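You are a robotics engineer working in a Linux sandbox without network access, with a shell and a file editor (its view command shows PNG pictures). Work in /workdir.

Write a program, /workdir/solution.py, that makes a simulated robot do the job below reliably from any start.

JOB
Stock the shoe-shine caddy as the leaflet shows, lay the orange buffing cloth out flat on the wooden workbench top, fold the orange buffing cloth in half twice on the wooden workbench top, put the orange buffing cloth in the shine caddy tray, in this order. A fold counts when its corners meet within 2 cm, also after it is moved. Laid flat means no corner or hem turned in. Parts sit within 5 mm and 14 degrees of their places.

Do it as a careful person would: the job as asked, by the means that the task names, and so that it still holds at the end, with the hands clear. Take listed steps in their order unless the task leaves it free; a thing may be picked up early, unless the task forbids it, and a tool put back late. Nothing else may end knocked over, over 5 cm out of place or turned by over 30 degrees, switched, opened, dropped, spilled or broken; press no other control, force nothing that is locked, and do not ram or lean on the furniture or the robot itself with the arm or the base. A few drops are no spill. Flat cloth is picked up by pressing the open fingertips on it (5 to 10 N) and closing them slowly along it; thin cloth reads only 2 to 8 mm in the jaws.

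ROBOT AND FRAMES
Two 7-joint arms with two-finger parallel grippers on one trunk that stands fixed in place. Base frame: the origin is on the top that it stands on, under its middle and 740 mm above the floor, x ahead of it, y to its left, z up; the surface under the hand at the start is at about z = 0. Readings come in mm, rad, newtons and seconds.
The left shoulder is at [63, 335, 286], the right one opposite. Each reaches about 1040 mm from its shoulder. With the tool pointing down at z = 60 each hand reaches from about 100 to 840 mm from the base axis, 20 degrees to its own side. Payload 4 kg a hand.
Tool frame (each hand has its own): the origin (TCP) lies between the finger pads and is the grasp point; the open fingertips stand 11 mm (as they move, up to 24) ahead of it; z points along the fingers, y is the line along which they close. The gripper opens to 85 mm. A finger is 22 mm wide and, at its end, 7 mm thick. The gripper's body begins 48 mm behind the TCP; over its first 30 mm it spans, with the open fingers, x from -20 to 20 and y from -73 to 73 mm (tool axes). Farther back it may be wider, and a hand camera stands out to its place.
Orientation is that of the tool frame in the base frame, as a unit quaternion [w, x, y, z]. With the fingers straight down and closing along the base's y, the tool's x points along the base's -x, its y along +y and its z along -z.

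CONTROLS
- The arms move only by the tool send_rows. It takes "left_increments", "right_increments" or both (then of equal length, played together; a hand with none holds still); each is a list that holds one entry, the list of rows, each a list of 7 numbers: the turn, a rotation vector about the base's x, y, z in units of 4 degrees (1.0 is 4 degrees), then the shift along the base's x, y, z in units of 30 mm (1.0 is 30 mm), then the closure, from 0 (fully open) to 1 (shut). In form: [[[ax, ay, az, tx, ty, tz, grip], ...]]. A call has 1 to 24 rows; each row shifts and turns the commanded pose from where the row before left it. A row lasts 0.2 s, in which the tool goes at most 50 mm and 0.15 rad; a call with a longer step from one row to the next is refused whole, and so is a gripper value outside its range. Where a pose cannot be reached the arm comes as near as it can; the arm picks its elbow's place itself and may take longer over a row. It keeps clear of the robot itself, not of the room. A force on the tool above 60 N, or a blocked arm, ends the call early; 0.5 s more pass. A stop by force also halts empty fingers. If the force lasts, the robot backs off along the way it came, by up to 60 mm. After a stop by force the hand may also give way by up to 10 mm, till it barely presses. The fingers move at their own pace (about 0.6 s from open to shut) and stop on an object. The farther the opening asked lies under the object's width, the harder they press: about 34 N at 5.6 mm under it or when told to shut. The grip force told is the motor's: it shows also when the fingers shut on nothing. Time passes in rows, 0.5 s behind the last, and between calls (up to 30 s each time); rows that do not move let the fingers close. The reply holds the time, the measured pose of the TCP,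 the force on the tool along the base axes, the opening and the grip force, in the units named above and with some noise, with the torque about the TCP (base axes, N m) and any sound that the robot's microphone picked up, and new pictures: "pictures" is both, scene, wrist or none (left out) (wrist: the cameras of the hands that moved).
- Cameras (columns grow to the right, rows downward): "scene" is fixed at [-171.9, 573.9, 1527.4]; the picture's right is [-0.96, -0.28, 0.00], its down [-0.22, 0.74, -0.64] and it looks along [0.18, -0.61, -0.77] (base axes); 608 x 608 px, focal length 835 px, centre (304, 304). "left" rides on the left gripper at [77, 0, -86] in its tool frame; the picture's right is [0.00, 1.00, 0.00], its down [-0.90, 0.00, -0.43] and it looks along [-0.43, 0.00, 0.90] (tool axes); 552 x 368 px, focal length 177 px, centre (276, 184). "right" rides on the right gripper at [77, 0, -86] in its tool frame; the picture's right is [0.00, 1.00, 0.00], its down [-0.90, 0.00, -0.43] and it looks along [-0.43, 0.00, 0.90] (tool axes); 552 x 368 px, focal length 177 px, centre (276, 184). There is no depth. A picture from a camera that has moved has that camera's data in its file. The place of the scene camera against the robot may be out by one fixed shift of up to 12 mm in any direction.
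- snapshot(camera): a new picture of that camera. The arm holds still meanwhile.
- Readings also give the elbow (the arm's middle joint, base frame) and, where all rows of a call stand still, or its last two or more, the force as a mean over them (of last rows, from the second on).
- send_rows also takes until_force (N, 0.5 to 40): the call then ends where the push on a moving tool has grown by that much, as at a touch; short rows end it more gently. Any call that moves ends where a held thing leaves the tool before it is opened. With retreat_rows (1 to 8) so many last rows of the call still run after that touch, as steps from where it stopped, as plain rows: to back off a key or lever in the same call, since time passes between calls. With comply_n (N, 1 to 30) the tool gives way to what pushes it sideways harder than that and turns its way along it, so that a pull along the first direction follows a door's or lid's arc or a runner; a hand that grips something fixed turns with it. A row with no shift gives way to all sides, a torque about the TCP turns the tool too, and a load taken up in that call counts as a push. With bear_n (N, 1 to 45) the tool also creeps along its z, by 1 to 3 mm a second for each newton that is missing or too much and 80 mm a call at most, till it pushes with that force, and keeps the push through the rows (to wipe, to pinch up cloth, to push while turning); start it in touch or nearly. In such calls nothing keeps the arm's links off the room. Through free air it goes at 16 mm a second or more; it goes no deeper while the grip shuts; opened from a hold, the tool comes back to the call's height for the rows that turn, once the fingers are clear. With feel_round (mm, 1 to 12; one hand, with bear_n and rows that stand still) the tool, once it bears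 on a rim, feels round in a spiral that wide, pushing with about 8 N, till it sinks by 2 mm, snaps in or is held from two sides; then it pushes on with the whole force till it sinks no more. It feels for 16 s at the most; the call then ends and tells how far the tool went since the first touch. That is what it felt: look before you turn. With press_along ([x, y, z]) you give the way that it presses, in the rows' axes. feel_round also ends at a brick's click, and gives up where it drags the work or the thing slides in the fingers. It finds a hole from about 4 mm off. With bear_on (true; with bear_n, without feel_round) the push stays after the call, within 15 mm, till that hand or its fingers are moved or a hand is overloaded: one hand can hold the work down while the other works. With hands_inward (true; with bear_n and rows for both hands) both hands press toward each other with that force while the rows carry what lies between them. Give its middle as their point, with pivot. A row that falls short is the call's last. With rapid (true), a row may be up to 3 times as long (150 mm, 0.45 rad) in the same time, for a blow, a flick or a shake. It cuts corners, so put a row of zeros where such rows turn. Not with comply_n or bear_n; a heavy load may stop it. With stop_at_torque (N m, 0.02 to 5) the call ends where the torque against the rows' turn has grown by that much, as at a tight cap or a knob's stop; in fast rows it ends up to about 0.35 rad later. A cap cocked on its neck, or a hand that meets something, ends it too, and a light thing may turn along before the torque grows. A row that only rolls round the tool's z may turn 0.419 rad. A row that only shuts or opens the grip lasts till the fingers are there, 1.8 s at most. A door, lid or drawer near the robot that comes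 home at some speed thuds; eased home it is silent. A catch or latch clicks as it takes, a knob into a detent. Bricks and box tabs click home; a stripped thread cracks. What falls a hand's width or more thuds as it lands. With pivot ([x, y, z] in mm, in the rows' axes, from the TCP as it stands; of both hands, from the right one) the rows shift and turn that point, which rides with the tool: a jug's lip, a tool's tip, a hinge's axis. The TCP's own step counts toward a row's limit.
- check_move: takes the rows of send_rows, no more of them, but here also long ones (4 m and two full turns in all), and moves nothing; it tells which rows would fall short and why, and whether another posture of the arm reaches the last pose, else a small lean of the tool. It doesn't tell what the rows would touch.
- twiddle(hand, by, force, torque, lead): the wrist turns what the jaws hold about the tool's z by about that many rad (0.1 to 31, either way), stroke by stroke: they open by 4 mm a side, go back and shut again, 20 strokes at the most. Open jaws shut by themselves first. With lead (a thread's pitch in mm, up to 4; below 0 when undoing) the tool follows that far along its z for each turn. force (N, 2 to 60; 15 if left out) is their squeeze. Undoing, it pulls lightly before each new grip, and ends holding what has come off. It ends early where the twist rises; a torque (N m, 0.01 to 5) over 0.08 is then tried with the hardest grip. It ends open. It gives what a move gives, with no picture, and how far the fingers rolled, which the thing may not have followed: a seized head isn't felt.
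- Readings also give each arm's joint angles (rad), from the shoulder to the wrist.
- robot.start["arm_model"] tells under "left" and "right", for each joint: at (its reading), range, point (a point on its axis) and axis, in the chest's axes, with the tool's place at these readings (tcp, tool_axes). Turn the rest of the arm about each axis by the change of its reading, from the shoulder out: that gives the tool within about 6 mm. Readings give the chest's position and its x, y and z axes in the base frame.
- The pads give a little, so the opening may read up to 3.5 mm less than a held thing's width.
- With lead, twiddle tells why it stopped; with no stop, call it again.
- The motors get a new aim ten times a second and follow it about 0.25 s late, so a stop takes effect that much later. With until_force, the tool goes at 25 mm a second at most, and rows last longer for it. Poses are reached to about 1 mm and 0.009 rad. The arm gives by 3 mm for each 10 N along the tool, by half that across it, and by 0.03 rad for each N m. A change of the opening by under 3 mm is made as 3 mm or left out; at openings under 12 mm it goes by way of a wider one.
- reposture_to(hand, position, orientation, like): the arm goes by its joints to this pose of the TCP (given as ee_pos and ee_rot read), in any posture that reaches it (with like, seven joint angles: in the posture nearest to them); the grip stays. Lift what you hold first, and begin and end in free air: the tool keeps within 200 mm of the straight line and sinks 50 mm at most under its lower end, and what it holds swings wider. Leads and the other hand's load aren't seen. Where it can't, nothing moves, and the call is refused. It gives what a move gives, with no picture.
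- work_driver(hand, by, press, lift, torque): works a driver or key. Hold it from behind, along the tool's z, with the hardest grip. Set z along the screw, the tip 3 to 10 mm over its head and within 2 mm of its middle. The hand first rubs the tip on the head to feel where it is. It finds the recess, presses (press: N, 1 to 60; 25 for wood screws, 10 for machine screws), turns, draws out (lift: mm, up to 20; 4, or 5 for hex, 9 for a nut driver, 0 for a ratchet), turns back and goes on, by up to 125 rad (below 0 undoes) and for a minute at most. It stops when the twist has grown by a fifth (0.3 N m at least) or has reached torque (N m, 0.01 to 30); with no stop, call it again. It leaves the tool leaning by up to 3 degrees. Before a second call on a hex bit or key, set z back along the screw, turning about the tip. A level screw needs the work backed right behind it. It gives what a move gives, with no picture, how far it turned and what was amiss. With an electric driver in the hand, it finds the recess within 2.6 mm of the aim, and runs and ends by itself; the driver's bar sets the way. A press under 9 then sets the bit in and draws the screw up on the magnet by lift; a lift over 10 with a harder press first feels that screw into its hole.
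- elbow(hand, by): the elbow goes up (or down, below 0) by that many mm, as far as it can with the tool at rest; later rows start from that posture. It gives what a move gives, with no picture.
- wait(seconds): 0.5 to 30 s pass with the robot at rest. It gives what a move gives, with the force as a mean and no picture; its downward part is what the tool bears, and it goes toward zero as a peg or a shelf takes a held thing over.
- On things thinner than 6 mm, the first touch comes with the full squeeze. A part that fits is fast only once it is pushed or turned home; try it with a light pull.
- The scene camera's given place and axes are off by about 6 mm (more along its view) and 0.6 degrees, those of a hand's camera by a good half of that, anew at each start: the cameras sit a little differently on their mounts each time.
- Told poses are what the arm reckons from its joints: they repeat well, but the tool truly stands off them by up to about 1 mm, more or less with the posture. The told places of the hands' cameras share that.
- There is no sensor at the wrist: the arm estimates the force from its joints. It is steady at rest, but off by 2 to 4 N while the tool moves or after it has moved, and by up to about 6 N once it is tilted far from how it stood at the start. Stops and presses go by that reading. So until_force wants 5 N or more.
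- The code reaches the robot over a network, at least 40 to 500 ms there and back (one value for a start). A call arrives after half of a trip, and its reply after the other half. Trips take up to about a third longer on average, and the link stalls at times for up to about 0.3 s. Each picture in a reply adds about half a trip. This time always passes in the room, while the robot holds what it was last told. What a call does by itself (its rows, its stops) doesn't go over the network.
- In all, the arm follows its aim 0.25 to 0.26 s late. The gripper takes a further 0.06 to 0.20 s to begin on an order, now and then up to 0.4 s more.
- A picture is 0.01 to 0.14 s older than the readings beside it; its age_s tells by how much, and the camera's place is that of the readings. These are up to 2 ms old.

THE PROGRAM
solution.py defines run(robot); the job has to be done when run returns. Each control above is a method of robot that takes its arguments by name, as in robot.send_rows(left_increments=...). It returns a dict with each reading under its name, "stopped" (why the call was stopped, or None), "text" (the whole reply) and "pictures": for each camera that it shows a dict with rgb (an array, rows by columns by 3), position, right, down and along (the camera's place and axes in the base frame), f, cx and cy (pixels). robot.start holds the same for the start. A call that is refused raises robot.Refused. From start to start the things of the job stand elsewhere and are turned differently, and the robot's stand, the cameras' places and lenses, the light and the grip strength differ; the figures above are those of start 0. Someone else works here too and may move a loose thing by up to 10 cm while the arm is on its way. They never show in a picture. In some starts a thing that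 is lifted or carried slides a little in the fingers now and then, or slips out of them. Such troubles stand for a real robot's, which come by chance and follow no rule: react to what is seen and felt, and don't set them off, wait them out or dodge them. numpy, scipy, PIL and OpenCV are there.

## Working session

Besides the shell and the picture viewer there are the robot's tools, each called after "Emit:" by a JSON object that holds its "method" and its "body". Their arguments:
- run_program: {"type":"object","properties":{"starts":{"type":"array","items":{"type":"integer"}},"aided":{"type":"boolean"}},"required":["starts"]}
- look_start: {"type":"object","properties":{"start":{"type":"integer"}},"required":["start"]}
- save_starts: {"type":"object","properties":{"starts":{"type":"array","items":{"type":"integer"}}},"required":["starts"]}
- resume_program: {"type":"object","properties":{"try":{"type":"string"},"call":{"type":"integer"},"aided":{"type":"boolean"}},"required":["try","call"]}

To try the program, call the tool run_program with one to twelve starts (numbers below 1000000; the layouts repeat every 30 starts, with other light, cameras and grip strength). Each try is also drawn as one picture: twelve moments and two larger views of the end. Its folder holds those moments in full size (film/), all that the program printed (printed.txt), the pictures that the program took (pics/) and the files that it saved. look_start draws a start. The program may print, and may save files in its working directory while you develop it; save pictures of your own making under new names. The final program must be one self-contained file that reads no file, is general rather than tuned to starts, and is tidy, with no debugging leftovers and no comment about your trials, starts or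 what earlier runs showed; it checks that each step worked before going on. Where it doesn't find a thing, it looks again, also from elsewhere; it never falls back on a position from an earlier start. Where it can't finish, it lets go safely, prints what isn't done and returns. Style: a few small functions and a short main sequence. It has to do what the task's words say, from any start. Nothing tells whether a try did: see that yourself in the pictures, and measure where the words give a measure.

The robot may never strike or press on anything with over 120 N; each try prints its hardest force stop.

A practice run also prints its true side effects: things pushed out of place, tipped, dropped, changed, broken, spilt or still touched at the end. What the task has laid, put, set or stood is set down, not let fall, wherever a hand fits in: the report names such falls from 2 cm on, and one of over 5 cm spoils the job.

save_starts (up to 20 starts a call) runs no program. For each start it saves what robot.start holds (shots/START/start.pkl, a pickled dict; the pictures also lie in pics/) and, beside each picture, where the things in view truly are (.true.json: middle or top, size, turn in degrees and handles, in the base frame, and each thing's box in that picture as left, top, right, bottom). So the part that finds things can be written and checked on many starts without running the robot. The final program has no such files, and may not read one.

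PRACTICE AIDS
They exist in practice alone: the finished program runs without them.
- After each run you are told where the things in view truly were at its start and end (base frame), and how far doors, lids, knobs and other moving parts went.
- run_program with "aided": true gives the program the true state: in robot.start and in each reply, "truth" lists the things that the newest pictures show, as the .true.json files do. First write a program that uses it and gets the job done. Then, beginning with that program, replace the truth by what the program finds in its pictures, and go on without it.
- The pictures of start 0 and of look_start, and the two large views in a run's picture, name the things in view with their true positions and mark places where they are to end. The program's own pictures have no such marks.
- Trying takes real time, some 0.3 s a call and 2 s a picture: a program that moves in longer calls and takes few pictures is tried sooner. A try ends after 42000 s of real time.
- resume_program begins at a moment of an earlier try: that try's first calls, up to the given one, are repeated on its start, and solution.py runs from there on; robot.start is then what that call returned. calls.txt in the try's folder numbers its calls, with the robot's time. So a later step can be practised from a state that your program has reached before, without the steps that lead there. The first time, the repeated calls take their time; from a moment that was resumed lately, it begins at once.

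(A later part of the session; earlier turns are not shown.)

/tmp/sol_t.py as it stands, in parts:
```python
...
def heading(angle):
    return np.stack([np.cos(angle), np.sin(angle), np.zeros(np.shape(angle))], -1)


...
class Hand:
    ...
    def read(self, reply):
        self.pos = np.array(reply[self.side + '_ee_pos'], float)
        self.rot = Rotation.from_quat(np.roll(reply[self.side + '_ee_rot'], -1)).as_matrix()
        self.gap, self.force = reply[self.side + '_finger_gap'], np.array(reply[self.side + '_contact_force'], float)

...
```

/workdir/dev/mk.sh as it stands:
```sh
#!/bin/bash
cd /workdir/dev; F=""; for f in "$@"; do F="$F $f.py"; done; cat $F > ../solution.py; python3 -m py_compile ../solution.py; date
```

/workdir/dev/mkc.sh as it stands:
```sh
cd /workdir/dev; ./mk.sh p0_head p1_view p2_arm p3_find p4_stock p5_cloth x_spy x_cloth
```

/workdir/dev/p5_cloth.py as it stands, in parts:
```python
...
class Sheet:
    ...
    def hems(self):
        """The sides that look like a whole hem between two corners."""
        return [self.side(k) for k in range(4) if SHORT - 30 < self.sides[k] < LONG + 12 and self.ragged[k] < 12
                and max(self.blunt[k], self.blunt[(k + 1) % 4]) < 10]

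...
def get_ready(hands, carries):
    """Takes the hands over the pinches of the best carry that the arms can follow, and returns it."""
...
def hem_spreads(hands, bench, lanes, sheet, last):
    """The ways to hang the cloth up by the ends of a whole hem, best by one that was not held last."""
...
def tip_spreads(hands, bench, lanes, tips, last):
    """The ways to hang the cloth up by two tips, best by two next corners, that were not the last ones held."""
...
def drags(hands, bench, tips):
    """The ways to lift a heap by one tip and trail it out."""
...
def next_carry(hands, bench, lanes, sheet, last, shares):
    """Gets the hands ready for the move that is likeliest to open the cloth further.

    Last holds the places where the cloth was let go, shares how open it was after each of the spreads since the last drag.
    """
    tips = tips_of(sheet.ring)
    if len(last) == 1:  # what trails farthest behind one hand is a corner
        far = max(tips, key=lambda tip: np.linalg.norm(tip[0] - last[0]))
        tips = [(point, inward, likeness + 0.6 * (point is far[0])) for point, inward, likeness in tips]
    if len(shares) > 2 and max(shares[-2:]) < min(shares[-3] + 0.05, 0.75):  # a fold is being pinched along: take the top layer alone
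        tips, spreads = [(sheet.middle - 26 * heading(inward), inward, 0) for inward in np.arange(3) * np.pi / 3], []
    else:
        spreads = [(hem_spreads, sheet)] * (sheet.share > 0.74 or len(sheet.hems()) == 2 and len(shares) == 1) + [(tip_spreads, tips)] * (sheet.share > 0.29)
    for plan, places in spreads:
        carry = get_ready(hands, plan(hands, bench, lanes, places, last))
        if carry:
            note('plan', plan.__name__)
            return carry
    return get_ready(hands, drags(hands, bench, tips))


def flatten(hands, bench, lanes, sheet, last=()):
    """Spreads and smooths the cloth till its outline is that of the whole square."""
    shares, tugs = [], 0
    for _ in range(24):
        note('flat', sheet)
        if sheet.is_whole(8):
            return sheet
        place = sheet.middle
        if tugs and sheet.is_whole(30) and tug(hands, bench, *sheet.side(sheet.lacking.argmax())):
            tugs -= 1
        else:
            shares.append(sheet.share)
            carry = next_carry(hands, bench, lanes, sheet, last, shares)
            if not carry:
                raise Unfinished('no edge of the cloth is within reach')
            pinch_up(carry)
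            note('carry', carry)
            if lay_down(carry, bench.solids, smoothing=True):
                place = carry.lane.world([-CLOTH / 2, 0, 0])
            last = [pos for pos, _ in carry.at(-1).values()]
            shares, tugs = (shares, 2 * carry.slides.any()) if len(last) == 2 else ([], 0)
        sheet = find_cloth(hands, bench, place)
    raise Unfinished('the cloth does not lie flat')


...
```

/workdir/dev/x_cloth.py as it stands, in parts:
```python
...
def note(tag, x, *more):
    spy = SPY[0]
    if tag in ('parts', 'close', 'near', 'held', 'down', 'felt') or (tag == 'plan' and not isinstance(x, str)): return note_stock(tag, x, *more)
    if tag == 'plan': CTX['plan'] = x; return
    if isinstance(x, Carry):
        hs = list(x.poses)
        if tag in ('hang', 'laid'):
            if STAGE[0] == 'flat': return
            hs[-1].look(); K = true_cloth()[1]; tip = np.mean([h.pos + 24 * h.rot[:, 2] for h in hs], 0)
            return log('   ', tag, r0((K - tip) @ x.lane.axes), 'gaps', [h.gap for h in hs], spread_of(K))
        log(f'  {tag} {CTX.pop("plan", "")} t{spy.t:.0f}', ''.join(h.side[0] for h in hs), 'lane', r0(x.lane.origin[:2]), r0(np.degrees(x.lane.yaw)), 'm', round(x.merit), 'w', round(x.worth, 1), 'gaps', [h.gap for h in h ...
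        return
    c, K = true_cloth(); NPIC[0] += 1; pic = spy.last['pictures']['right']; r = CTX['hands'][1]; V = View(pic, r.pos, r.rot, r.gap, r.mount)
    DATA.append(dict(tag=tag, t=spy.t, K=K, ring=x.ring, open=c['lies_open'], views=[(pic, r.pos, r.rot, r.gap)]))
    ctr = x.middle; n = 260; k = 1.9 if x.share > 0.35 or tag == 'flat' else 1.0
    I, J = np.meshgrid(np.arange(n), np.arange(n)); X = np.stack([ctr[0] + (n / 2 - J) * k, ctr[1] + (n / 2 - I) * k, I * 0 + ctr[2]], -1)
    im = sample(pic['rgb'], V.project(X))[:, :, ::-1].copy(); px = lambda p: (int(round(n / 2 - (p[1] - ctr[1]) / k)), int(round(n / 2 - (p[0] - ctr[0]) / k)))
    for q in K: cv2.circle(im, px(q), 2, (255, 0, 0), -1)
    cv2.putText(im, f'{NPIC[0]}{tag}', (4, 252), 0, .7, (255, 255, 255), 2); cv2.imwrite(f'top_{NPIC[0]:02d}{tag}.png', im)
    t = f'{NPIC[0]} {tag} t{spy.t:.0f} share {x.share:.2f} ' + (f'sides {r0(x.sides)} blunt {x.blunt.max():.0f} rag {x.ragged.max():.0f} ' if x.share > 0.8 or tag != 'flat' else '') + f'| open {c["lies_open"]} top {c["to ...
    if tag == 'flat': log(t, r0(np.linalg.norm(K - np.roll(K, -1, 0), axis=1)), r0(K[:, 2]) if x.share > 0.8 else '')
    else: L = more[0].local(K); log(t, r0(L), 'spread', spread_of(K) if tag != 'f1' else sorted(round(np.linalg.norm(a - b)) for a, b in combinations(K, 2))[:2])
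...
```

```bash
cd /workdir/dev; python3 - <<'E'
f='/workdir/dev/p5_cloth.py'
s=open(f).read()
i=s.index("    if len(shares) > 2 and max(shares[-2:])"); j=s.index("    return get_ready(hands, drags(hands, bench, tips))")
s=s[:i]+'''    if len(shares) > 2 and max(shares[-2:]) < min(shares[-3] + 0.05, 0.75):  # a fold is pinched along: take the top layer alone
        return get_ready(hands, drags(hands, bench, [(sheet.middle - 26 * heading(k), k, 0) for k in range(3)]))
    squared = sheet.share > 0.74 or len(sheet.hems()) == 2 and len(shares) == 1
    return (squared and get_ready(hands, hem_spreads(hands, bench, lanes, sheet, last))
            or sheet.share > 0.29 and get_ready(hands, tip_spreads(hands, bench, lanes, tips, last))
            or get_ready(hands, drags(hands, bench, tips)))
'''+s[j+len("    return get_ready(hands, drags(hands, bench, tips))\n"):]
s=s.replace("shares, tugs = (shares, 2 * carry.slides.any()) if len(last) == 2 else ([], 0)","shares, tugs = shares if len(last) == 2 else [], 2 if carry.slides.any() else 0")
open(f,'w').write(s)
f='/workdir/dev/x_cloth.py'
s=open(f).read()
s=s.replace('{CTX.pop("plan", "")}','{"hem" if x.slides.any() else ""}')
open(f,'w').write(s)
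E
bash mkc.sh; cd ..; timeout 550 python3 dev/t_mock.py 3 2>&1 | tail -50
```

```text
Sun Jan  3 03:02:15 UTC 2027
(290, 270, 390)
1 ['flat'] 5
2 ['flat'] 7
3 ['flat'] 14
4 ['flat'] 16
5 ['flat'] 16
6 ['f1'] 17
7 ['flat'] 19
8 ['f1'] 20
9 ['flat'] 21
10 ['f1'] 23
11 ['f2'] 28
calls 221 cpu 27
lanes 0 [(71, 319, 9, 45), (60, 365, -4, 15), (58, 121, 9, 135), (58, 210, 240, 90), (57, 266, -175, 285)] 24
1 flat t3 share 0.23 | open 0.22 top 59 [74, 169, 69, 109] 
  carry  t10 l lane [210, -240] 270 m 236 w 0 gaps [3.0] 
2 flat t24 share 0.45 | open 0.22 top 59 [74, 169, 69, 109] 
  carry  t32 lr lane [319, 9] 45 m 690 w 5.3 gaps [3.0, 3.0] 
3 flat t46 share 0.84 sides [280, 277, 280, 277] blunt 0 rag 0 | open 0.22 top 59 [74, 169, 69, 109] [1, 11, 1, 2]
  carry hem t54 rl lane [154, -255] 255 m 89 w 0 gaps [3.0, 3.0] 
4 flat t69 share 0.95 sides [280, 315, 280, 315] blunt 0 rag 0 | open 0.22 top 59 [74, 169, 69, 109] [1, 11, 1, 2]
5 flat t81 share 1.00 sides [294, 315, 294, 315] blunt 0 rag 0 | open 0.22 top 59 [74, 169, 69, 109] [1, 11, 1, 2]
fold1 bias 4 line 315.0
  carry  t89 lr lane [268, -176] 300 m -20 w 0 gaps [3.0, 3.0] 
6 f1 t100 share 0.49 sides [150, 300, 150, 300] blunt 0 rag 0 | open 0.22 top 59 [[-36, -47, 1], [-23, -120, 11], [18, 44, 1], [-4
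7 flat t100 share 0.49 | open 0.22 top 59 [74, 169, 69, 109] 
  carry hem t108 lr lane [319, 9] 45 m 99 w 0 gaps [3.0, 3.0] 
8 flat t122 share 1.00 sides [294, 315, 294, 315] blunt 0 rag 0 | open 0.22 top 59 [74, 169, 69, 109] [1, 11, 1, 2]
fold1 bias 8 line 294.0
  carry  t130 rl lane [117, -80] 195 m 140 w 0 gaps [3.0, 3.0] 
9 f1 t141 share 0.49 sides [300, 150, 300, 150] blunt 0 rag 0 | open 0.22 top 59 [[-66, 109, 1], [0, 141, 11], [-168, 139, 1], [-1
10 flat t141 share 0.49 | open 0.22 top 59 [74, 169, 69, 109] 
  carry hem t149 lr lane [319, 9] 45 m 118 w 0 gaps [3.0, 3.0] 
11 flat t164 share 1.00 sides [294, 315, 294, 315] blunt 0 rag 0 | open 0.22 top 59 [74, 169, 69, 109] [1, 11, 1, 2]
fold1 bias 0 line 315.0
  carry  t172 rl lane [117, -80] 195 m 62 w 0 gaps [3.0, 3.0] 
12 f1 t183 share 0.49 sides [300, 150, 300, 150] blunt 0 rag 0 | open 0.22 top 59 [[-66, 109, 1], [0, 141, 11], [-168, 139, 1], [-
  carry  t192 l lane [318, 11] 30 m 148 w 0 gaps [3.0] 
13 f2 t202 share 0.23 sides [144, 145, 144, 145] blunt 0 rag 0 | open 0.22 top 59 [[-183, -100, 1], [-256, -114, 11], [-92, -155, 
  carry hem t211 r lane [181, -579] -90 m 9 w 0 gaps [3.0] 
14 f3 t221 share 0.42 sides [198, 198, 198, 198] blunt 0 rag 0 | open 0.22 top 59 [[-367, 64, 1], [-319, 8, 11], [-365, 170, 1], [
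```

```bash
cd /workdir; for s in 0 5 8; do timeout 180 python3 dev/t_mock.py $s 2>&1 | grep -E "^lanes|f2|Error|line [0-9]+,|carry" | tail -4 | cut -c1-140; echo; done
```

```text
  File "<string>", line 38, in <module>
  File "<string>", line 8, in __init__
  File "/workdir/dev/rect.py", line 2, in load
FileNotFoundError: [Errno 2] No such file or directory: '/workdir/runs/007_start0/data.pkl'

  File "<string>", line 38, in <module>
  File "<string>", line 8, in __init__
  File "/workdir/dev/rect.py", line 2, in load
FileNotFoundError: [Errno 2] No such file or directory: '/workdir/runs/007_start5/data.pkl'

  File "<string>", line 38, in <module>
  File "<string>", line 8, in __init__
  File "/workdir/dev/rect.py", line 2, in load
FileNotFoundError: [Errno 2] No such file or directory: '/workdir/runs/007_start8/data.pkl'
```

```bash
cd /workdir; ls -d runs/007_* | tr '\n' ' '; for s in $(ls -d runs/007_* | sed 's/.*start//' | grep -vE '^(2|6|12|22|24|29|3)$' | head -4); do echo "S $s"; timeout 120 python3 dev/t_mock.py $s 2>&1 | grep -E "^lanes|f2|Error|line [0-9]+,|carry" | tail -4 | cut -c1-140; done
```

```text
runs/007_start1 runs/007_start12 runs/007_start14 runs/007_start16 runs/007_start18 runs/007_start2 runs/007_start20 runs/007_start22 runs/007_start23 runs/007_start26 runs/007_start3 runs/007_start6 S 1
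  carry  t162 rl lane [127, -100] 195 m 74 w 0 gaps [3.0, 3.0] 
  carry  t183 rl lane [296, -168] 285 m 124 w 0 gaps [3.0, 3.0] 
13 f2 t192 share 0.23 sides [145, 144, 145, 144] blunt 0 rag 0 | open 0.23 top 70 [[-52, -90, 1], [6, -160, 11], [0, -6, 1], [-104
  carry hem t201 r lane [181, -579] -90 m 16 w 0 gaps [3.0] 
S 14
  carry  t163 lr lane [346, -120] 0 m 173 w 0 gaps [3.0, 3.0] 
  carry  t183 r lane [301, 31] 45 m 148 w 0 gaps [3.0] 
13 f2 t192 share 0.23 sides [144, 145, 144, 145] blunt 0 rag 0 | open 0.23 top 72 [[-233, -18, 1], [-318, -16, 17], [-151, -129, 1
  carry hem t201 r lane [181, -579] -90 m 16 w 0 gaps [3.0] 
S 16
  carry  t171 rl lane [127, -110] 195 m 142 w 0 gaps [3.0, 3.0] 
  carry  t190 r lane [318, 11] 30 m 148 w 0 gaps [3.0] 
13 f2 t199 share 0.23 sides [144, 145, 144, 145] blunt 0 rag 0 | open 0.25 top 58 [[-264, -93, 1], [-333, -99, 12], [-169, -143, 2
  carry hem t206 r lane [181, -579] -90 m 5 w 0 gaps [3.0] 
S 18
  carry  t173 lr lane [313, -130] 345 m 131 w 0 gaps [3.0, 3.0] 
  carry  t196 lr lane [241, 18] 60 m 104 w 0 gaps [3.0, 3.0] 
13 f2 t206 share 0.23 sides [144, 145, 144, 145] blunt 0 rag 0 | open 0.2 top 73 [[-110, 55, 1], [-197, 65, 24], [-89, -2, 40], [-
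  carry hem t215 r lane [181, -579] -90 m 16 w 0 gaps [3.0] 
```

Emit:
{"method": "run_program", "body": {"starts": [0,1,3,5,8,14,16,18,19,20,23,26], "aided": true}}

```text
start 0: the program ran to its end; ended at 1301 s after 423 calls; force stops 0; side effects: none; picture: runs/039_start0/film.png
truly, at the start (base frame, mm): black polish tin middle [50.0, -776.0, 21.0], turned -118.0 degrees; tan polish tin middle [200.0, -712.0, 24.0], turned -90.0 degrees; leather cream bottle middle [117.0, -712.0, 48.0], turned -90.0 degrees; polish dauber middle [282.0, -753.0, 55.0], turned -126.0 degrees; orange buffing cloth middle [165.0, -146.0, 23.0], its own corners [[127.0, -121.0, 1.0], [72.0, -190.0, 13.0], [191.0, -102.0, 31.0], [194.0, -26.0, 1.0]], 22% lying open; wooden workbench top top [340.0, -340.0, 0.0], turned -90.0 degrees; shine caddy tray top [181.0, -535.0, 18.0], turned -90.0 degrees; shining board middle [145.0, -590.0, 6.0], turned -90.0 degrees; blue work t-shirt middle [482.0, 143.0, 44.0], its own corners (two of the hem, then the upper outer ends) [[388.0, 135.0, 4.0], [492.0, 161.0, 2.0], [401.0, 14.0, 12.0], [413.0, 202.0, 1.0]], the middle of its top edge [592.0, 111.0, 4.0], 12% lying open; wooden shine caddy middle [145.0, -535.0, 28.0], turned -90.0 degrees; caddy leaflet middle [479.0, -377.0, 133.0], turned -105.0 degrees
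truly, at the end (base frame, mm): black polish tin middle [50.0, -776.0, 21.0], turned -118.0 degrees; tan polish tin middle [200.0, -712.0, 24.0], turned -90.0 degrees; leather cream bottle middle [117.0, -712.0, 48.0], turned -90.0 degrees; polish dauber middle [282.0, -753.0, 55.0], turned -126.0 degrees; orange buffing cloth middle [218.0, -98.0, 14.0], its own corners [[206.0, -131.0, 1.0], [224.0, -273.0, 9.0], [209.0, -121.0, 1.0], [243.0, 69.0, 1.0]], 46% lying open; wooden workbench top top [340.0, -340.0, 0.0], turned -90.0 degrees; shine caddy tray top [181.0, -535.0, 18.0], turned -90.0 degrees; caddy leaflet middle [479.0, -377.0, 133.0], turned -105.0 degrees; wooden shine caddy middle [145.0, -535.0, 28.0], turned -90.0 degrees; blue work t-shirt middle [482.0, 143.0, 44.0], its own corners (two of the hem, then the upper outer ends) [[388.0, 135.0, 4.0], [492.0, 161.0, 2.0], [401.0, 14.0, 12.0], [413.0, 202.0, 1.0]], the middle of its top edge [592.0, 111.0, 4.0], 12% lying open; shining board middle [145.0, -590.0, 6.0], turned -90.0 degrees

start 1: the program ran to its end; ended at 1305 s after 481 calls; force stops 0; side effects: buffing cloth is still touched; picture: runs/039_start1/film.png
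truly, at the start (base frame, mm): black polish tin middle [8.0, -728.0, 24.0], turned -45.0 degrees; tan polish tin middle [93.0, -728.0, 24.0], turned 13.0 degrees; leather cream bottle middle [110.0, -807.0, 36.0], turned 30.0 degrees; polish dauber middle [343.0, -722.0, 13.0], turned 95.0 degrees; orange buffing cloth middle [244.0, -180.0, 19.0], its own corners [[196.0, -141.0, 1.0], [143.0, -215.0, 11.0], [290.0, -169.0, 1.0], [268.0, -67.0, 2.0]], 23% lying open; wooden workbench top top [340.0, -340.0, 0.0], turned -90.0 degrees; shine caddy tray top [181.0, -535.0, 18.0], turned -90.0 degrees; caddy leaflet middle [500.0, -375.0, 133.0], turned -94.0 degrees; blue work t-shirt middle [482.0, 143.0, 44.0], its own corners (two of the hem, then the upper outer ends) [[388.0, 135.0, 4.0], [492.0, 162.0, 2.0], [401.0, 14.0, 12.0], [413.0, 202.0, 1.0]], the middle of its top edge [592.0, 111.0, 4.0], 12% lying open; wooden shine caddy middle [145.0, -535.0, 28.0], turned -90.0 degrees; shining board middle [145.0, -590.0, 6.0], turned -90.0 degrees
truly, at the end (base frame, mm): black polish tin middle [8.0, -728.0, 24.0], turned -45.0 degrees; tan polish tin middle [93.0, -728.0, 24.0], turned 13.0 degrees; leather cream bottle middle [110.0, -807.0, 36.0], turned 30.0 degrees; polish dauber middle [343.0, -722.0, 13.0], turned 95.0 degrees; orange buffing cloth middle [191.0, 110.0, 197.0], its own corners [[101.0, 50.0, 320.0], [309.0, 112.0, 312.0], [304.0, 180.0, 55.0], [51.0, 72.0, 61.0]], 21% lying open; wooden workbench top top [340.0, -340.0, 0.0], turned -90.0 degrees; shine caddy tray top [181.0, -535.0, 18.0], turned -90.0 degrees; blue work t-shirt middle [482.0, 143.0, 44.0], its own corners (two of the hem, then the upper outer ends) [[388.0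, 135.0, 4.0], [492.0, 162.0, 2.0], [401.0, 14.0, 12.0], [413.0, 202.0, 1.0]], the middle of its top edge [592.0, 111.0, 4.0], 12% lying open

start 3: the program ran to its end; ended at 929 s after 339 calls; force stops 0; side effects: none; picture: runs/039_start3/film.png
truly, at the start (base frame, mm): black polish tin middle [13.0, -775.0, 21.0], turned -149.0 degrees; tan polish tin middle [138.0, -784.0, 19.0], turned -27.0 degrees; leather cream bottle middle [117.0, -712.0, 48.0], turned -90.0 degrees; polish dauber middle [232.0, -752.0, 55.0], turned 76.0 degrees; orange buffing cloth middle [254.0, -198.0, 18.0], its own corners [[209.0, -168.0, 1.0], [153.0, -216.0, 11.0], [315.0, -170.0, 1.0], [297.0, -103.0, 2.0]], 22% lying open; wooden workbench top top [340.0, -340.0, 0.0], turned -90.0 degrees; shine caddy tray top [181.0, -535.0, 18.0], turned -90.0 degrees; caddy leaflet middle [442.0, -398.0, 133.0], turned -90.0 degrees; blue work t-shirt middle [482.0, 143.0, 44.0], its own corners (two of the hem, then the upper outer ends) [[388.0, 135.0, 4.0], [492.0, 161.0, 2.0], [401.0, 14.0, 12.0], [413.0, 202.0, 1.0]], the middle of its top edge [592.0, 111.0, 4.0], 12% lying open; wooden shine caddy middle [145.0, -535.0, 28.0], turned -90.0 degrees; shining board middle [145.0, -590.0, 6.0], turned -90.0 degrees
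truly, at the end (base frame, mm): black polish tin middle [13.0, -775.0, 21.0], turned -149.0 degrees; tan polish tin middle [138.0, -785.0, 19.0], turned -27.0 degrees; leather cream bottle middle [117.0, -712.0, 48.0], turned -90.0 degrees; polish dauber middle [232.0, -752.0, 55.0], turned 76.0 degrees; orange buffing cloth middle [194.0, -484.0, 31.0], its own corners [[91.0, -469.0, 19.0], [121.0, -480.0, 27.0], [212.0, -365.0, 2.0], [271.0, -372.0, 3.0]], 31% lying open; wooden workbench top top [340.0, -340.0, 0.0], turned -90.0 degrees; shine caddy tray top [181.0, -535.0, 18.0], turned -90.0 degrees; wooden shine caddy middle [145.0, -535.0, 28.0], turned -90.0 degrees; shining board middle [145.0, -590.0, 6.0], turned -90.0 degrees; caddy leaflet middle [442.0, -398.0, 133.0], turned -90.0 degrees; blue work t-shirt middle [482.0, 143.0, 44.0], its own corners (two of the hem, then the upper outer ends) [[388.0, 135.0, 4.0], [492.0, 161.0, 2.0], [401.0, 14.0, 12.0], [413.0, 202.0, 1.0]], the middle of its top edge [592.0, 111.0, 4.0], 12% lying open

start 5: the program ran to its end; ended at 1301 s after 389 calls; force stops 0; side effects: buffing cloth is still touched; picture: runs/039_start5/film.png
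truly, at the start (base frame, mm): black polish tin middle [-2.0, -763.0, 24.0], turned -179.0 degrees; tan polish tin middle [172.0, -764.0, 24.0], turned -26.0 degrees; leather cream bottle middle [78.0, -786.0, 36.0], turned -23.0 degrees; polish dauber middle [293.0, -745.0, 55.0], turned -73.0 degrees; orange buffing cloth middle [203.0, -126.0, 20.0], its own corners [[145.0, -83.0, 1.0], [104.0, -150.0, 32.0], [241.0, -98.0, 15.0], [267.0, -46.0, 9.0]], 22% lying open; wooden workbench top top [340.0, -340.0, 0.0], turned -90.0 degrees; shine caddy tray top [181.0, -535.0, 18.0], turned -90.0 degrees; caddy leaflet middle [492.0, -365.0, 133.0], turned -79.0 degrees; blue work t-shirt middle [482.0, 143.0, 44.0], its own corners (two of the hem, then the upper outer ends) [[388.0, 135.0, 4.0], [492.0, 161.0, 2.0], [401.0, 14.0, 12.0], [413.0, 202.0, 1.0]], the middle of its top edge [592.0, 111.0, 4.0], 12% lying open; wooden shine caddy middle [145.0, -535.0, 28.0], turned -90.0 degrees; shining board middle [145.0, -590.0, 6.0], turned -90.0 degrees
truly, at the end (base frame, mm): black polish tin middle [-2.0, -763.0, 24.0], turned -179.0 degrees; tan polish tin middle [172.0, -764.0, 24.0], turned -26.0 degrees; leather cream bottle middle [78.0, -786.0, 36.0], turned -23.0 degrees; polish dauber middle [293.0, -745.0, 55.0], turned -73.0 degrees; orange buffing cloth middle [315.0, 42.0, 179.0], its own corners [[160.0, 96.0, 298.0], [392.0, -30.0, 277.0], [441.0, -36.0, 49.0], [198.0, 83.0, 12.0]], 15% lying open; wooden workbench top top [340.0, -340.0, 0.0], turned -90.0 degrees; shine caddy tray top [181.0, -535.0, 18.0], turned -90.0 degrees; blue work t-shirt middle [482.0, 142.0, 44.0], its own corners (two of the hem, then the upper outer ends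) [[388.0, 135.0, 4.0], [492.0, 161.0, 2.0], [403.0, 11.0, 13.0], [413.0, 202.0, 1.0]], the middle of its top edge [592.0, 111.0, 4.0], 12% lying open; caddy leaflet middle [462.0, -378.0, 133.0], turned -70.0 degrees

start 8: the program ran to its end; ended at 1303 s after 402 calls; force stops 0; side effects: buffing cloth is still touched; picture: runs/039_start8/film.png
truly, at the start (base frame, mm): black polish tin middle [5.0, -698.0, 24.0], turned 142.0 degrees; tan polish tin middle [98.0, -798.0, 12.0], turned 63.0 degrees; leather cream bottle middle [93.0, -717.0, 48.0], turned 1.0 degrees; polish dauber middle [231.0, -811.0, 13.0], turned -1.0 degrees; orange buffing cloth middle [208.0, -179.0, 20.0], its own corners [[169.0, -154.0, 1.0], [117.0, -224.0, 10.0], [251.0, -134.0, 19.0], [269.0, -74.0, 10.0]], 20% lying open; wooden workbench top top [340.0, -340.0, 0.0], turned -90.0 degrees; shine caddy tray top [181.0, -535.0, 18.0], turned -90.0 degrees; caddy leaflet middle [429.0, -290.0, 133.0], turned -90.0 degrees; blue work t-shirt middle [482.0, 143.0, 44.0], its own corners (two of the hem, then the upper outer ends) [[388.0, 135.0, 4.0], [492.0, 161.0, 2.0], [401.0, 14.0, 12.0], [413.0, 202.0, 1.0]], the middle of its top edge [592.0, 111.0, 4.0], 12% lying open; wooden shine caddy middle [145.0, -535.0, 28.0], turned -90.0 degrees; shining board middle [145.0, -590.0, 6.0], turned -90.0 degrees
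truly, at the end (base frame, mm): black polish tin middle [5.0, -698.0, 24.0], turned 142.0 degrees; tan polish tin middle [98.0, -798.0, 12.0], turned 63.0 degrees; leather cream bottle middle [93.0, -717.0, 48.0], turned 1.0 degrees; polish dauber middle [231.0, -811.0, 13.0], turned -1.0 degrees; orange buffing cloth middle [214.0, -17.0, 8.0], its own corners [[409.0, -38.0, 21.0], [222.0, 123.0, 36.0], [96.0, -133.0, 30.0], [174.0, 1.0, 8.0]], 43% lying open; wooden workbench top top [340.0, -340.0, 0.0], turned -90.0 degrees; shine caddy tray top [181.0, -535.0, 18.0], turned -90.0 degrees; blue work t-shirt middle [482.0, 143.0, 44.0], its own corners (two of the hem, then the upper outer ends) [[388.0, 135.0, 4.0], [492.0, 161.0, 2.0], [401.0, 14.0, 12.0], [413.0, 202.0, 1.0]], the middle of its top edge [592.0, 111.0, 4.0], 12% lying open; caddy leaflet middle [429.0, -290.0, 133.0], turned -90.0 degrees; wooden shine caddy middle [145.0, -535.0, 28.0], turned -90.0 degrees

start 14: the program ran to its end; ended at 1308 s after 399 calls; force stops 0; side effects: buffing cloth is still touched; picture: runs/039_start14/film.png
truly, at the start (base frame, mm): black polish tin middle [37.0, -775.0, 21.0], turned 145.0 degrees; tan polish tin middle [148.0, -704.0, 24.0], turned -91.0 degrees; leather cream bottle middle [178.0, -834.0, 18.0], turned -179.0 degrees; polish dauber middle [269.0, -810.0, 13.0], turned 177.0 degrees; orange buffing cloth middle [194.0, -175.0, 22.0], its own corners [[150.0, -146.0, 1.0], [88.0, -205.0, 17.0], [286.0, -167.0, 1.0], [268.0, -118.0, 1.0]], 23% lying open; wooden workbench top top [340.0, -340.0, 0.0], turned -90.0 degrees; blue work t-shirt middle [482.0, 143.0, 44.0], its own corners (two of the hem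, then the upper outer ends) [[388.0, 135.0, 4.0], [492.0, 161.0, 2.0], [401.0, 14.0, 12.0], [413.0, 202.0, 1.0]], the middle of its top edge [592.0, 111.0, 4.0], 12% lying open; caddy leaflet middle [494.0, -370.0, 133.0], turned -85.0 degrees; wooden shine caddy middle [145.0, -535.0, 28.0], turned -90.0 degrees; shining board middle [145.0, -590.0, 6.0], turned -90.0 degrees
truly, at the end (base frame, mm): black polish tin middle [37.0, -775.0, 21.0], turned 145.0 degrees; tan polish tin middle [148.0, -704.0, 24.0], turned -91.0 degrees; leather cream bottle middle [178.0, -834.0, 18.0], turned -179.0 degrees; polish dauber middle [269.0, -810.0, 13.0], turned 177.0 degrees; orange buffing cloth middle [238.0, -69.0, 4.0], its own corners [[423.0, -74.0, 10.0], [251.0, -251.0, 5.0], [37.0, -79.0, 19.0], [208.0, 93.0, 1.0]], 85% lying open; wooden workbench top top [340.0, -340.0, 0.0], turned -90.0 degrees; blue work t-shirt middle [482.0, 142.0, 44.0], its own corners (two of the hem, then the upper outer ends) [[388.0, 135.0, 4.0], [492.0, 161.0, 2.0], [402.0, 11.0, 10.0], [413.0, 202.0, 1.0]], the middle of its top edge [592.0, 111.0, 4.0], 12% lying open; caddy leaflet middle [486.0, -377.0, 133.0], turned -83.0 degrees; heeling board middle [470.0, -65.0, -224.0], turned -90.0 degrees; wooden shine caddy middle [145.0, -535.0, 28.0], turned -90.0 degrees; shining board middle [145.0, -590.0, 6.0], turned -90.0 degrees; black top piece middle [471.0, 205.0, -229.0], turned -90.0 degrees; blue heel raise middle [559.0, 205.0, -229.0], turned -90.0 degrees; football boot stand middle [445.0, 60.0, -389.0], turned -90.0 degrees; red heel lift middle [470.0, 295.0, -229.0], turned -90.0 degrees

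start 16: the program ran to its end; ended at 1303 s after 460 calls; force stops 0; side effects: none; picture: runs/039_start16/film.png
truly, at the start (base frame, mm): black polish tin middle [5.0, -728.0, 24.0], turned 28.0 degrees; tan polish tin middle [222.0, -789.0, 18.0], turned -169.0 degrees; leather cream bottle middle [140.0, -740.0, 48.0], turned 37.0 degrees; polish dauber middle [343.0, -697.0, 13.0], turned 70.0 degrees; orange buffing cloth middle [180.0, -225.0, 17.0], its own corners [[135.0, -202.0, 1.0], [79.0, -242.0, 12.0], [243.0, -198.0, 2.0], [244.0, -142.0, 11.0]], 25% lying open; wooden workbench top top [340.0, -340.0, 0.0], turned -90.0 degrees; shine caddy tray top [181.0, -535.0, 18.0], turned -90.0 degrees; blue work t-shirt middle [482.0, 143.0, 44.0], its own corners (two of the hem, then the upper outer ends) [[388.0, 135.0, 4.0], [492.0, 161.0, 2.0], [401.0, 14.0, 12.0], [413.0, 202.0, 1.0]], the middle of its top edge [592.0, 111.0, 4.0], 12% lying open; shining board middle [145.0, -590.0, 6.0], turned -90.0 degrees; wooden shine caddy middle [145.0, -535.0, 28.0], turned -90.0 degrees; caddy leaflet middle [458.0, -356.0, 133.0], turned -102.0 degrees
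truly, at the end (base frame, mm): black polish tin middle [5.0, -728.0, 24.0], turned 28.0 degrees; tan polish tin middle [222.0, -789.0, 18.0], turned -169.0 degrees; leather cream bottle middle [140.0, -740.0, 48.0], turned 37.0 degrees; polish dauber middle [343.0, -697.0, 13.0], turned 70.0 degrees; orange buffing cloth middle [232.0, -73.0, 4.0], its own corners [[446.0, -76.0, 2.0], [239.0, -277.0, 1.0], [19.0, -61.0, 6.0], [216.0, 127.0, 11.0]], 92% lying open; wooden workbench top top [340.0, -340.0, 0.0], turned -90.0 degrees; shine caddy tray top [181.0, -535.0, 18.0], turned -90.0 degrees; caddy leaflet middle [462.0, -367.0, 133.0], turned -102.0 degrees; blue work t-shirt middle [482.0, 143.0, 44.0], its own corners (two of the hem, then the upper outer ends) [[388.0, 135.0, 4.0], [492.0, 161.0, 2.0], [401.0, 14.0, 12.0], [413.0, 202.0, 1.0]], the middle of its top edge [592.0, 111.0, 4.0], 12% lying open; wooden shine caddy middle [145.0, -535.0, 28.0], turned -90.0 degrees; shining board middle [145.0, -590.0, 6.0], turned -90.0 degrees

start 18: the program ran to its end; ended at 1303 s after 440 calls; force stops 0; side effects: none; picture: runs/039_start18/film.png
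truly, at the start (base frame, mm): black polish tin middle [-20.0, -729.0, 21.0], turned -40.0 degrees; tan polish tin middle [163.0, -695.0, 24.0], turned -104.0 degrees; leather cream bottle middle [128.0, -834.0, 18.0], turned 0.0 degrees; polish dauber middle [270.0, -712.0, 55.0], turned -90.0 degrees; orange buffing cloth middle [185.0, -99.0, 23.0], its own corners [[138.0, -50.0, 1.0], [86.0, -121.0, 24.0], [198.0, -61.0, 40.0], [239.0, 8.0, 10.0]], 20% lying open; wooden workbench top top [340.0, -340.0, 0.0], turned -90.0 degrees; shine caddy tray top [181.0, -535.0, 18.0], turned -90.0 degrees; caddy leaflet middle [471.0, -348.0, 133.0], turned -101.0 degrees; blue work t-shirt middle [482.0, 143.0, 44.0], its own corners (two of the hem, then the upper outer ends) [[388.0, 135.0, 4.0], [492.0, 161.0, 2.0], [401.0, 14.0, 12.0], [413.0, 202.0, 1.0]], the middle of its top edge [592.0, 111.0, 4.0], 12% lying open; wooden shine caddy middle [145.0, -535.0, 28.0], turned -90.0 degrees
truly, at the end (base frame, mm): black polish tin middle [-20.0, -729.0, 21.0], turned -40.0 degrees; tan polish tin middle [163.0, -695.0, 24.0], turned -104.0 degrees; leather cream bottle middle [128.0, -834.0, 18.0], turned 0.0 degrees; polish dauber middle [270.0, -712.0, 55.0], turned -90.0 degrees; orange buffing cloth middle [264.0, -45.0, 4.0], its own corners [[303.0, -190.0, 1.0], [384.0, -65.0, 1.0], [227.0, 159.0, 5.0], [59.0, -66.0, 1.0]], 88% lying open; wooden workbench top top [340.0, -340.0, 0.0], turned -90.0 degrees; shine caddy tray top [181.0, -535.0, 18.0], turned -90.0 degrees; caddy leaflet middle [473.0, -357.0, 133.0], turned -102.0 degrees; blue work t-shirt middle [482.0, 142.0, 44.0], its own corners (two of the hem, then the upper outer ends) [[388.0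, 135.0, 4.0], [492.0, 161.0, 2.0], [401.0, 14.0, 12.0], [413.0, 202.0, 1.0]], the middle of its top edge [592.0, 111.0, 4.0], 12% lying open; wooden shine caddy middle [145.0, -535.0, 28.0], turned -90.0 degrees; shining board middle [145.0, -590.0, 6.0], turned -90.0 degrees

start 19: the program ran to its end; ended at 1302 s after 458 calls; force stops 0; side effects: none; picture: runs/039_start19/film.png
truly, at the start (base frame, mm): black polish tin middle [31.0, -778.0, 20.0], turned 160.0 degrees; tan polish tin middle [200.0, -712.0, 24.0], turned -90.0 degrees; leather cream bottle middle [135.0, -814.0, 18.0], turned -178.0 degrees; polish dauber middle [287.0, -758.0, 55.0], turned 102.0 degrees; orange buffing cloth middle [151.0, -139.0, 23.0], its own corners [[107.0, -133.0, 1.0], [49.0, -183.0, 19.0], [201.0, -117.0, 1.0], [185.0, -20.0, 9.0]], 21% lying open; wooden workbench top top [340.0, -340.0, 0.0], turned -90.0 degrees; shine caddy tray top [181.0, -535.0, 18.0], turned -90.0 degrees; shining board middle [145.0, -590.0, 6.0], turned -90.0 degrees; wooden shine caddy middle [145.0, -535.0, 28.0], turned -90.0 degrees; blue work t-shirt middle [482.0, 143.0, 44.0], its own corners (two of the hem, then the upper outer ends) [[388.0, 135.0, 4.0], [492.0, 161.0, 2.0], [401.0, 14.0, 12.0], [413.0, 202.0, 1.0]], the middle of its top edge [592.0, 111.0, 4.0], 12% lying open; caddy leaflet middle [458.0, -284.0, 133.0], turned -88.0 degrees
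truly, at the end (base frame, mm): black polish tin middle [31.0, -778.0, 20.0], turned 160.0 degrees; tan polish tin middle [200.0, -712.0, 24.0], turned -90.0 degrees; leather cream bottle middle [135.0, -814.0, 18.0], turned -178.0 degrees; polish dauber middle [287.0, -758.0, 55.0], turned 102.0 degrees; orange buffing cloth middle [240.0, -114.0, 11.0], its own corners [[174.0, -283.0, 13.0], [220.0, -39.0, 23.0], [263.0, 40.0, 13.0], [207.0, -54.0, 1.0]], 35% lying open; wooden workbench top top [340.0, -340.0, 0.0], turned -90.0 degrees; shine caddy tray top [181.0, -535.0, 18.0], turned -90.0 degrees; blue work t-shirt middle [482.0, 142.0, 44.0], its own corners (two of the hem, then the upper outer ends) [[385.0, 141.0, 2.0], [492.0, 161.0, 2.0], [401.0, 14.0, 12.0], [413.0, 202.0, 1.0]], the middle of its top edge [592.0, 111.0, 4.0], 12% lying open; caddy leaflet middle [458.0, -284.0, 133.0], turned -88.0 degrees; wooden shine caddy middle [145.0, -535.0, 28.0], turned -90.0 degrees; shining board middle [145.0, -590.0, 6.0], turned -90.0 degrees

start 20: the program ran to its end; ended at 1302 s after 452 calls; force stops 0; side effects: none; picture: runs/039_start20/film.png
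truly, at the start (base frame, mm): black polish tin middle [-5.0, -778.0, 20.0], turned 65.0 degrees; tan polish tin middle [221.0, -803.0, 12.0], turned 92.0 degrees; leather cream bottle middle [83.0, -828.0, 18.0], turned -178.0 degrees; polish dauber middle [289.0, -758.0, 55.0], turned -20.0 degrees; orange buffing cloth middle [151.0, -175.0, 18.0], its own corners [[106.0, -151.0, 1.0], [48.0, -219.0, 15.0], [199.0, -143.0, 1.0], [197.0, -69.0, 9.0]], 25% lying open; wooden workbench top top [340.0, -340.0, 0.0], turned -90.0 degrees; caddy leaflet middle [477.0, -379.0, 133.0], turned -73.0 degrees; blue work t-shirt middle [482.0, 143.0, 44.0], its own corners (two of the hem, then the upper outer ends) [[388.0, 135.0, 4.0], [492.0, 162.0, 2.0], [401.0, 14.0, 12.0], [413.0, 202.0, 1.0]], the middle of its top edge [592.0, 111.0, 4.0], 12% lying open; wooden shine caddy middle [145.0, -535.0, 28.0], turned -90.0 degrees; shining board middle [145.0, -590.0, 6.0], turned -90.0 degrees
truly, at the end (base frame, mm): black polish tin middle [-5.0, -778.0, 20.0], turned 65.0 degrees; tan polish tin middle [221.0, -803.0, 12.0], turned 92.0 degrees; leather cream bottle middle [83.0, -828.0, 18.0], turned -178.0 degrees; polish dauber middle [289.0, -758.0, 55.0], turned -20.0 degrees; orange buffing cloth middle [278.0, -11.0, 11.0], its own corners [[452.0, -90.0, 1.0], [254.0, -77.0, 1.0], [193.0, 139.0, 13.0], [167.0, -76.0, 8.0]], 37% lying open; wooden workbench top top [340.0, -340.0, 0.0], turned -90.0 degrees; caddy leaflet middle [492.0, -380.0, 133.0], turned -76.0 degrees; blue work t-shirt middle [482.0, 143.0, 44.0], its own corners (two of the hem, then the upper outer ends) [[388.0, 135.0, 4.0], [492.0, 162.0, 2.0], [401.0, 14.0, 12.0], [413.0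, 202.0, 1.0]], the middle of its top edge [592.0, 111.0, 4.0], 12% lying open

start 23: the program ran to its end; ended at 1302 s after 452 calls; force stops 0; side effects: none; picture: runs/039_start23/film.png
truly, at the start (base frame, mm): black polish tin middle [24.0, -762.0, 24.0], turned -157.0 degrees; tan polish tin middle [201.0, -781.0, 19.0], turned 30.0 degrees; leather cream bottle middle [147.0, -707.0, 48.0], turned -15.0 degrees; polish dauber middle [17.0, -689.0, 55.0], turned 66.0 degrees; orange buffing cloth middle [244.0, -181.0, 21.0], its own corners [[194.0, -132.0, 1.0], [141.0, -181.0, 27.0], [293.0, -160.0, 1.0], [307.0, -106.0, 7.0]], 22% lying open; wooden workbench top top [340.0, -340.0, 0.0], turned -90.0 degrees; shine caddy tray top [181.0, -535.0, 18.0], turned -90.0 degrees; blue work t-shirt middle [482.0, 143.0, 44.0], its own corners (two of the hem, then the upper outer ends) [[388.0, 135.0, 4.0], [492.0, 162.0, 2.0], [401.0, 14.0, 12.0], [413.0, 202.0, 1.0]], the middle of its top edge [592.0, 111.0, 4.0], 12% lying open; shining board middle [145.0, -590.0, 6.0], turned -90.0 degrees; wooden shine caddy middle [145.0, -535.0, 28.0], turned -90.0 degrees; caddy leaflet middle [452.0, -405.0, 133.0], turned -92.0 degrees
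truly, at the end (base frame, mm): black polish tin middle [24.0, -762.0, 24.0], turned -157.0 degrees; tan polish tin middle [201.0, -781.0, 19.0], turned 30.0 degrees; leather cream bottle middle [147.0, -707.0, 48.0], turned -15.0 degrees; polish dauber middle [17.0, -689.0, 55.0], turned 66.0 degrees; orange buffing cloth middle [280.0, -41.0, 6.0], its own corners [[193.0, -160.0, 13.0], [457.0, -104.0, 9.0], [179.0, -108.0, 2.0], [193.0, 102.0, 11.0]], 48% lying open; wooden workbench top top [340.0, -340.0, 0.0], turned -90.0 degrees; shine caddy tray top [181.0, -535.0, 18.0], turned -90.0 degrees; blue work t-shirt middle [482.0, 143.0, 44.0], its own corners (two of the hem, then the upper outer ends) [[388.0, 135.0, 4.0], [492.0, 162.0, 2.0], [401.0, 14.0, 12.0], [413.0, 202.0, 1.0]], the middle of its top edge [592.0, 111.0, 4.0], 12% lying open

start 26: the program ran to its end; ended at 1308 s after 454 calls; force stops 0; side effects: none; picture: runs/039_start26/film.png
truly, at the start (base frame, mm): black polish tin middle [11.0, -748.0, 24.0], turned -19.0 degrees; tan polish tin middle [209.0, -782.0, 19.0], turned -93.0 degrees; leather cream bottle middle [136.0, -829.0, 18.0], turned 179.0 degrees; polish dauber middle [284.0, -700.0, 55.0], turned -166.0 degrees; orange buffing cloth middle [150.0, -144.0, 18.0], its own corners [[103.0, -138.0, 1.0], [52.0, -197.0, 22.0], [192.0, -107.0, 1.0], [168.0, -41.0, 2.0]], 24% lying open; wooden workbench top top [340.0, -340.0, 0.0], turned -90.0 degrees; shine caddy tray top [181.0, -535.0, 18.0], turned -90.0 degrees; caddy leaflet middle [430.0, -253.0, 133.0], turned -93.0 degrees; blue work t-shirt middle [482.0, 143.0, 44.0], its own corners (two of the hem, then the upper outer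 ends) [[388.0, 135.0, 4.0], [492.0, 162.0, 2.0], [401.0, 14.0, 12.0], [413.0, 202.0, 1.0]], the middle of its top edge [592.0, 111.0, 4.0], 12% lying open; wooden shine caddy middle [145.0, -535.0, 28.0], turned -90.0 degrees; shining board middle [145.0, -590.0, 6.0], turned -90.0 degrees
truly, at the end (base frame, mm): black polish tin middle [11.0, -748.0, 24.0], turned -19.0 degrees; tan polish tin middle [209.0, -782.0, 19.0], turned -93.0 degrees; leather cream bottle middle [136.0, -829.0, 18.0], turned 179.0 degrees; polish dauber middle [284.0, -700.0, 55.0], turned -166.0 degrees; orange buffing cloth middle [168.0, 192.0, 5.0], its own corners [[293.0, 304.0, 14.0], [350.0, 137.0, 14.0], [71.0, 4.0, 4.0], [30.0, 198.0, 2.0]], 73% lying open; wooden workbench top top [340.0, -340.0, 0.0], turned -90.0 degrees; shine caddy tray top [181.0, -535.0, 18.0], turned -90.0 degrees; blue work t-shirt middle [482.0, 143.0, 44.0], its own corners (two of the hem, then the upper outer ends) [[388.0, 135.0, 4.0], [492.0, 162.0, 2.0], [401.0, 14.0, 12.0], [413.0, 202.0, 1.0]], the middle of its top edge [592.0, 111.0, 4.0], 12% lying open; wooden shine caddy middle [145.0, -535.0, 28.0], turned -90.0 degrees; caddy leaflet middle [430.0, -253.0, 133.0], turned -93.0 degrees; shining board middle [145.0, -590.0, 6.0], turned -90.0 degrees
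```

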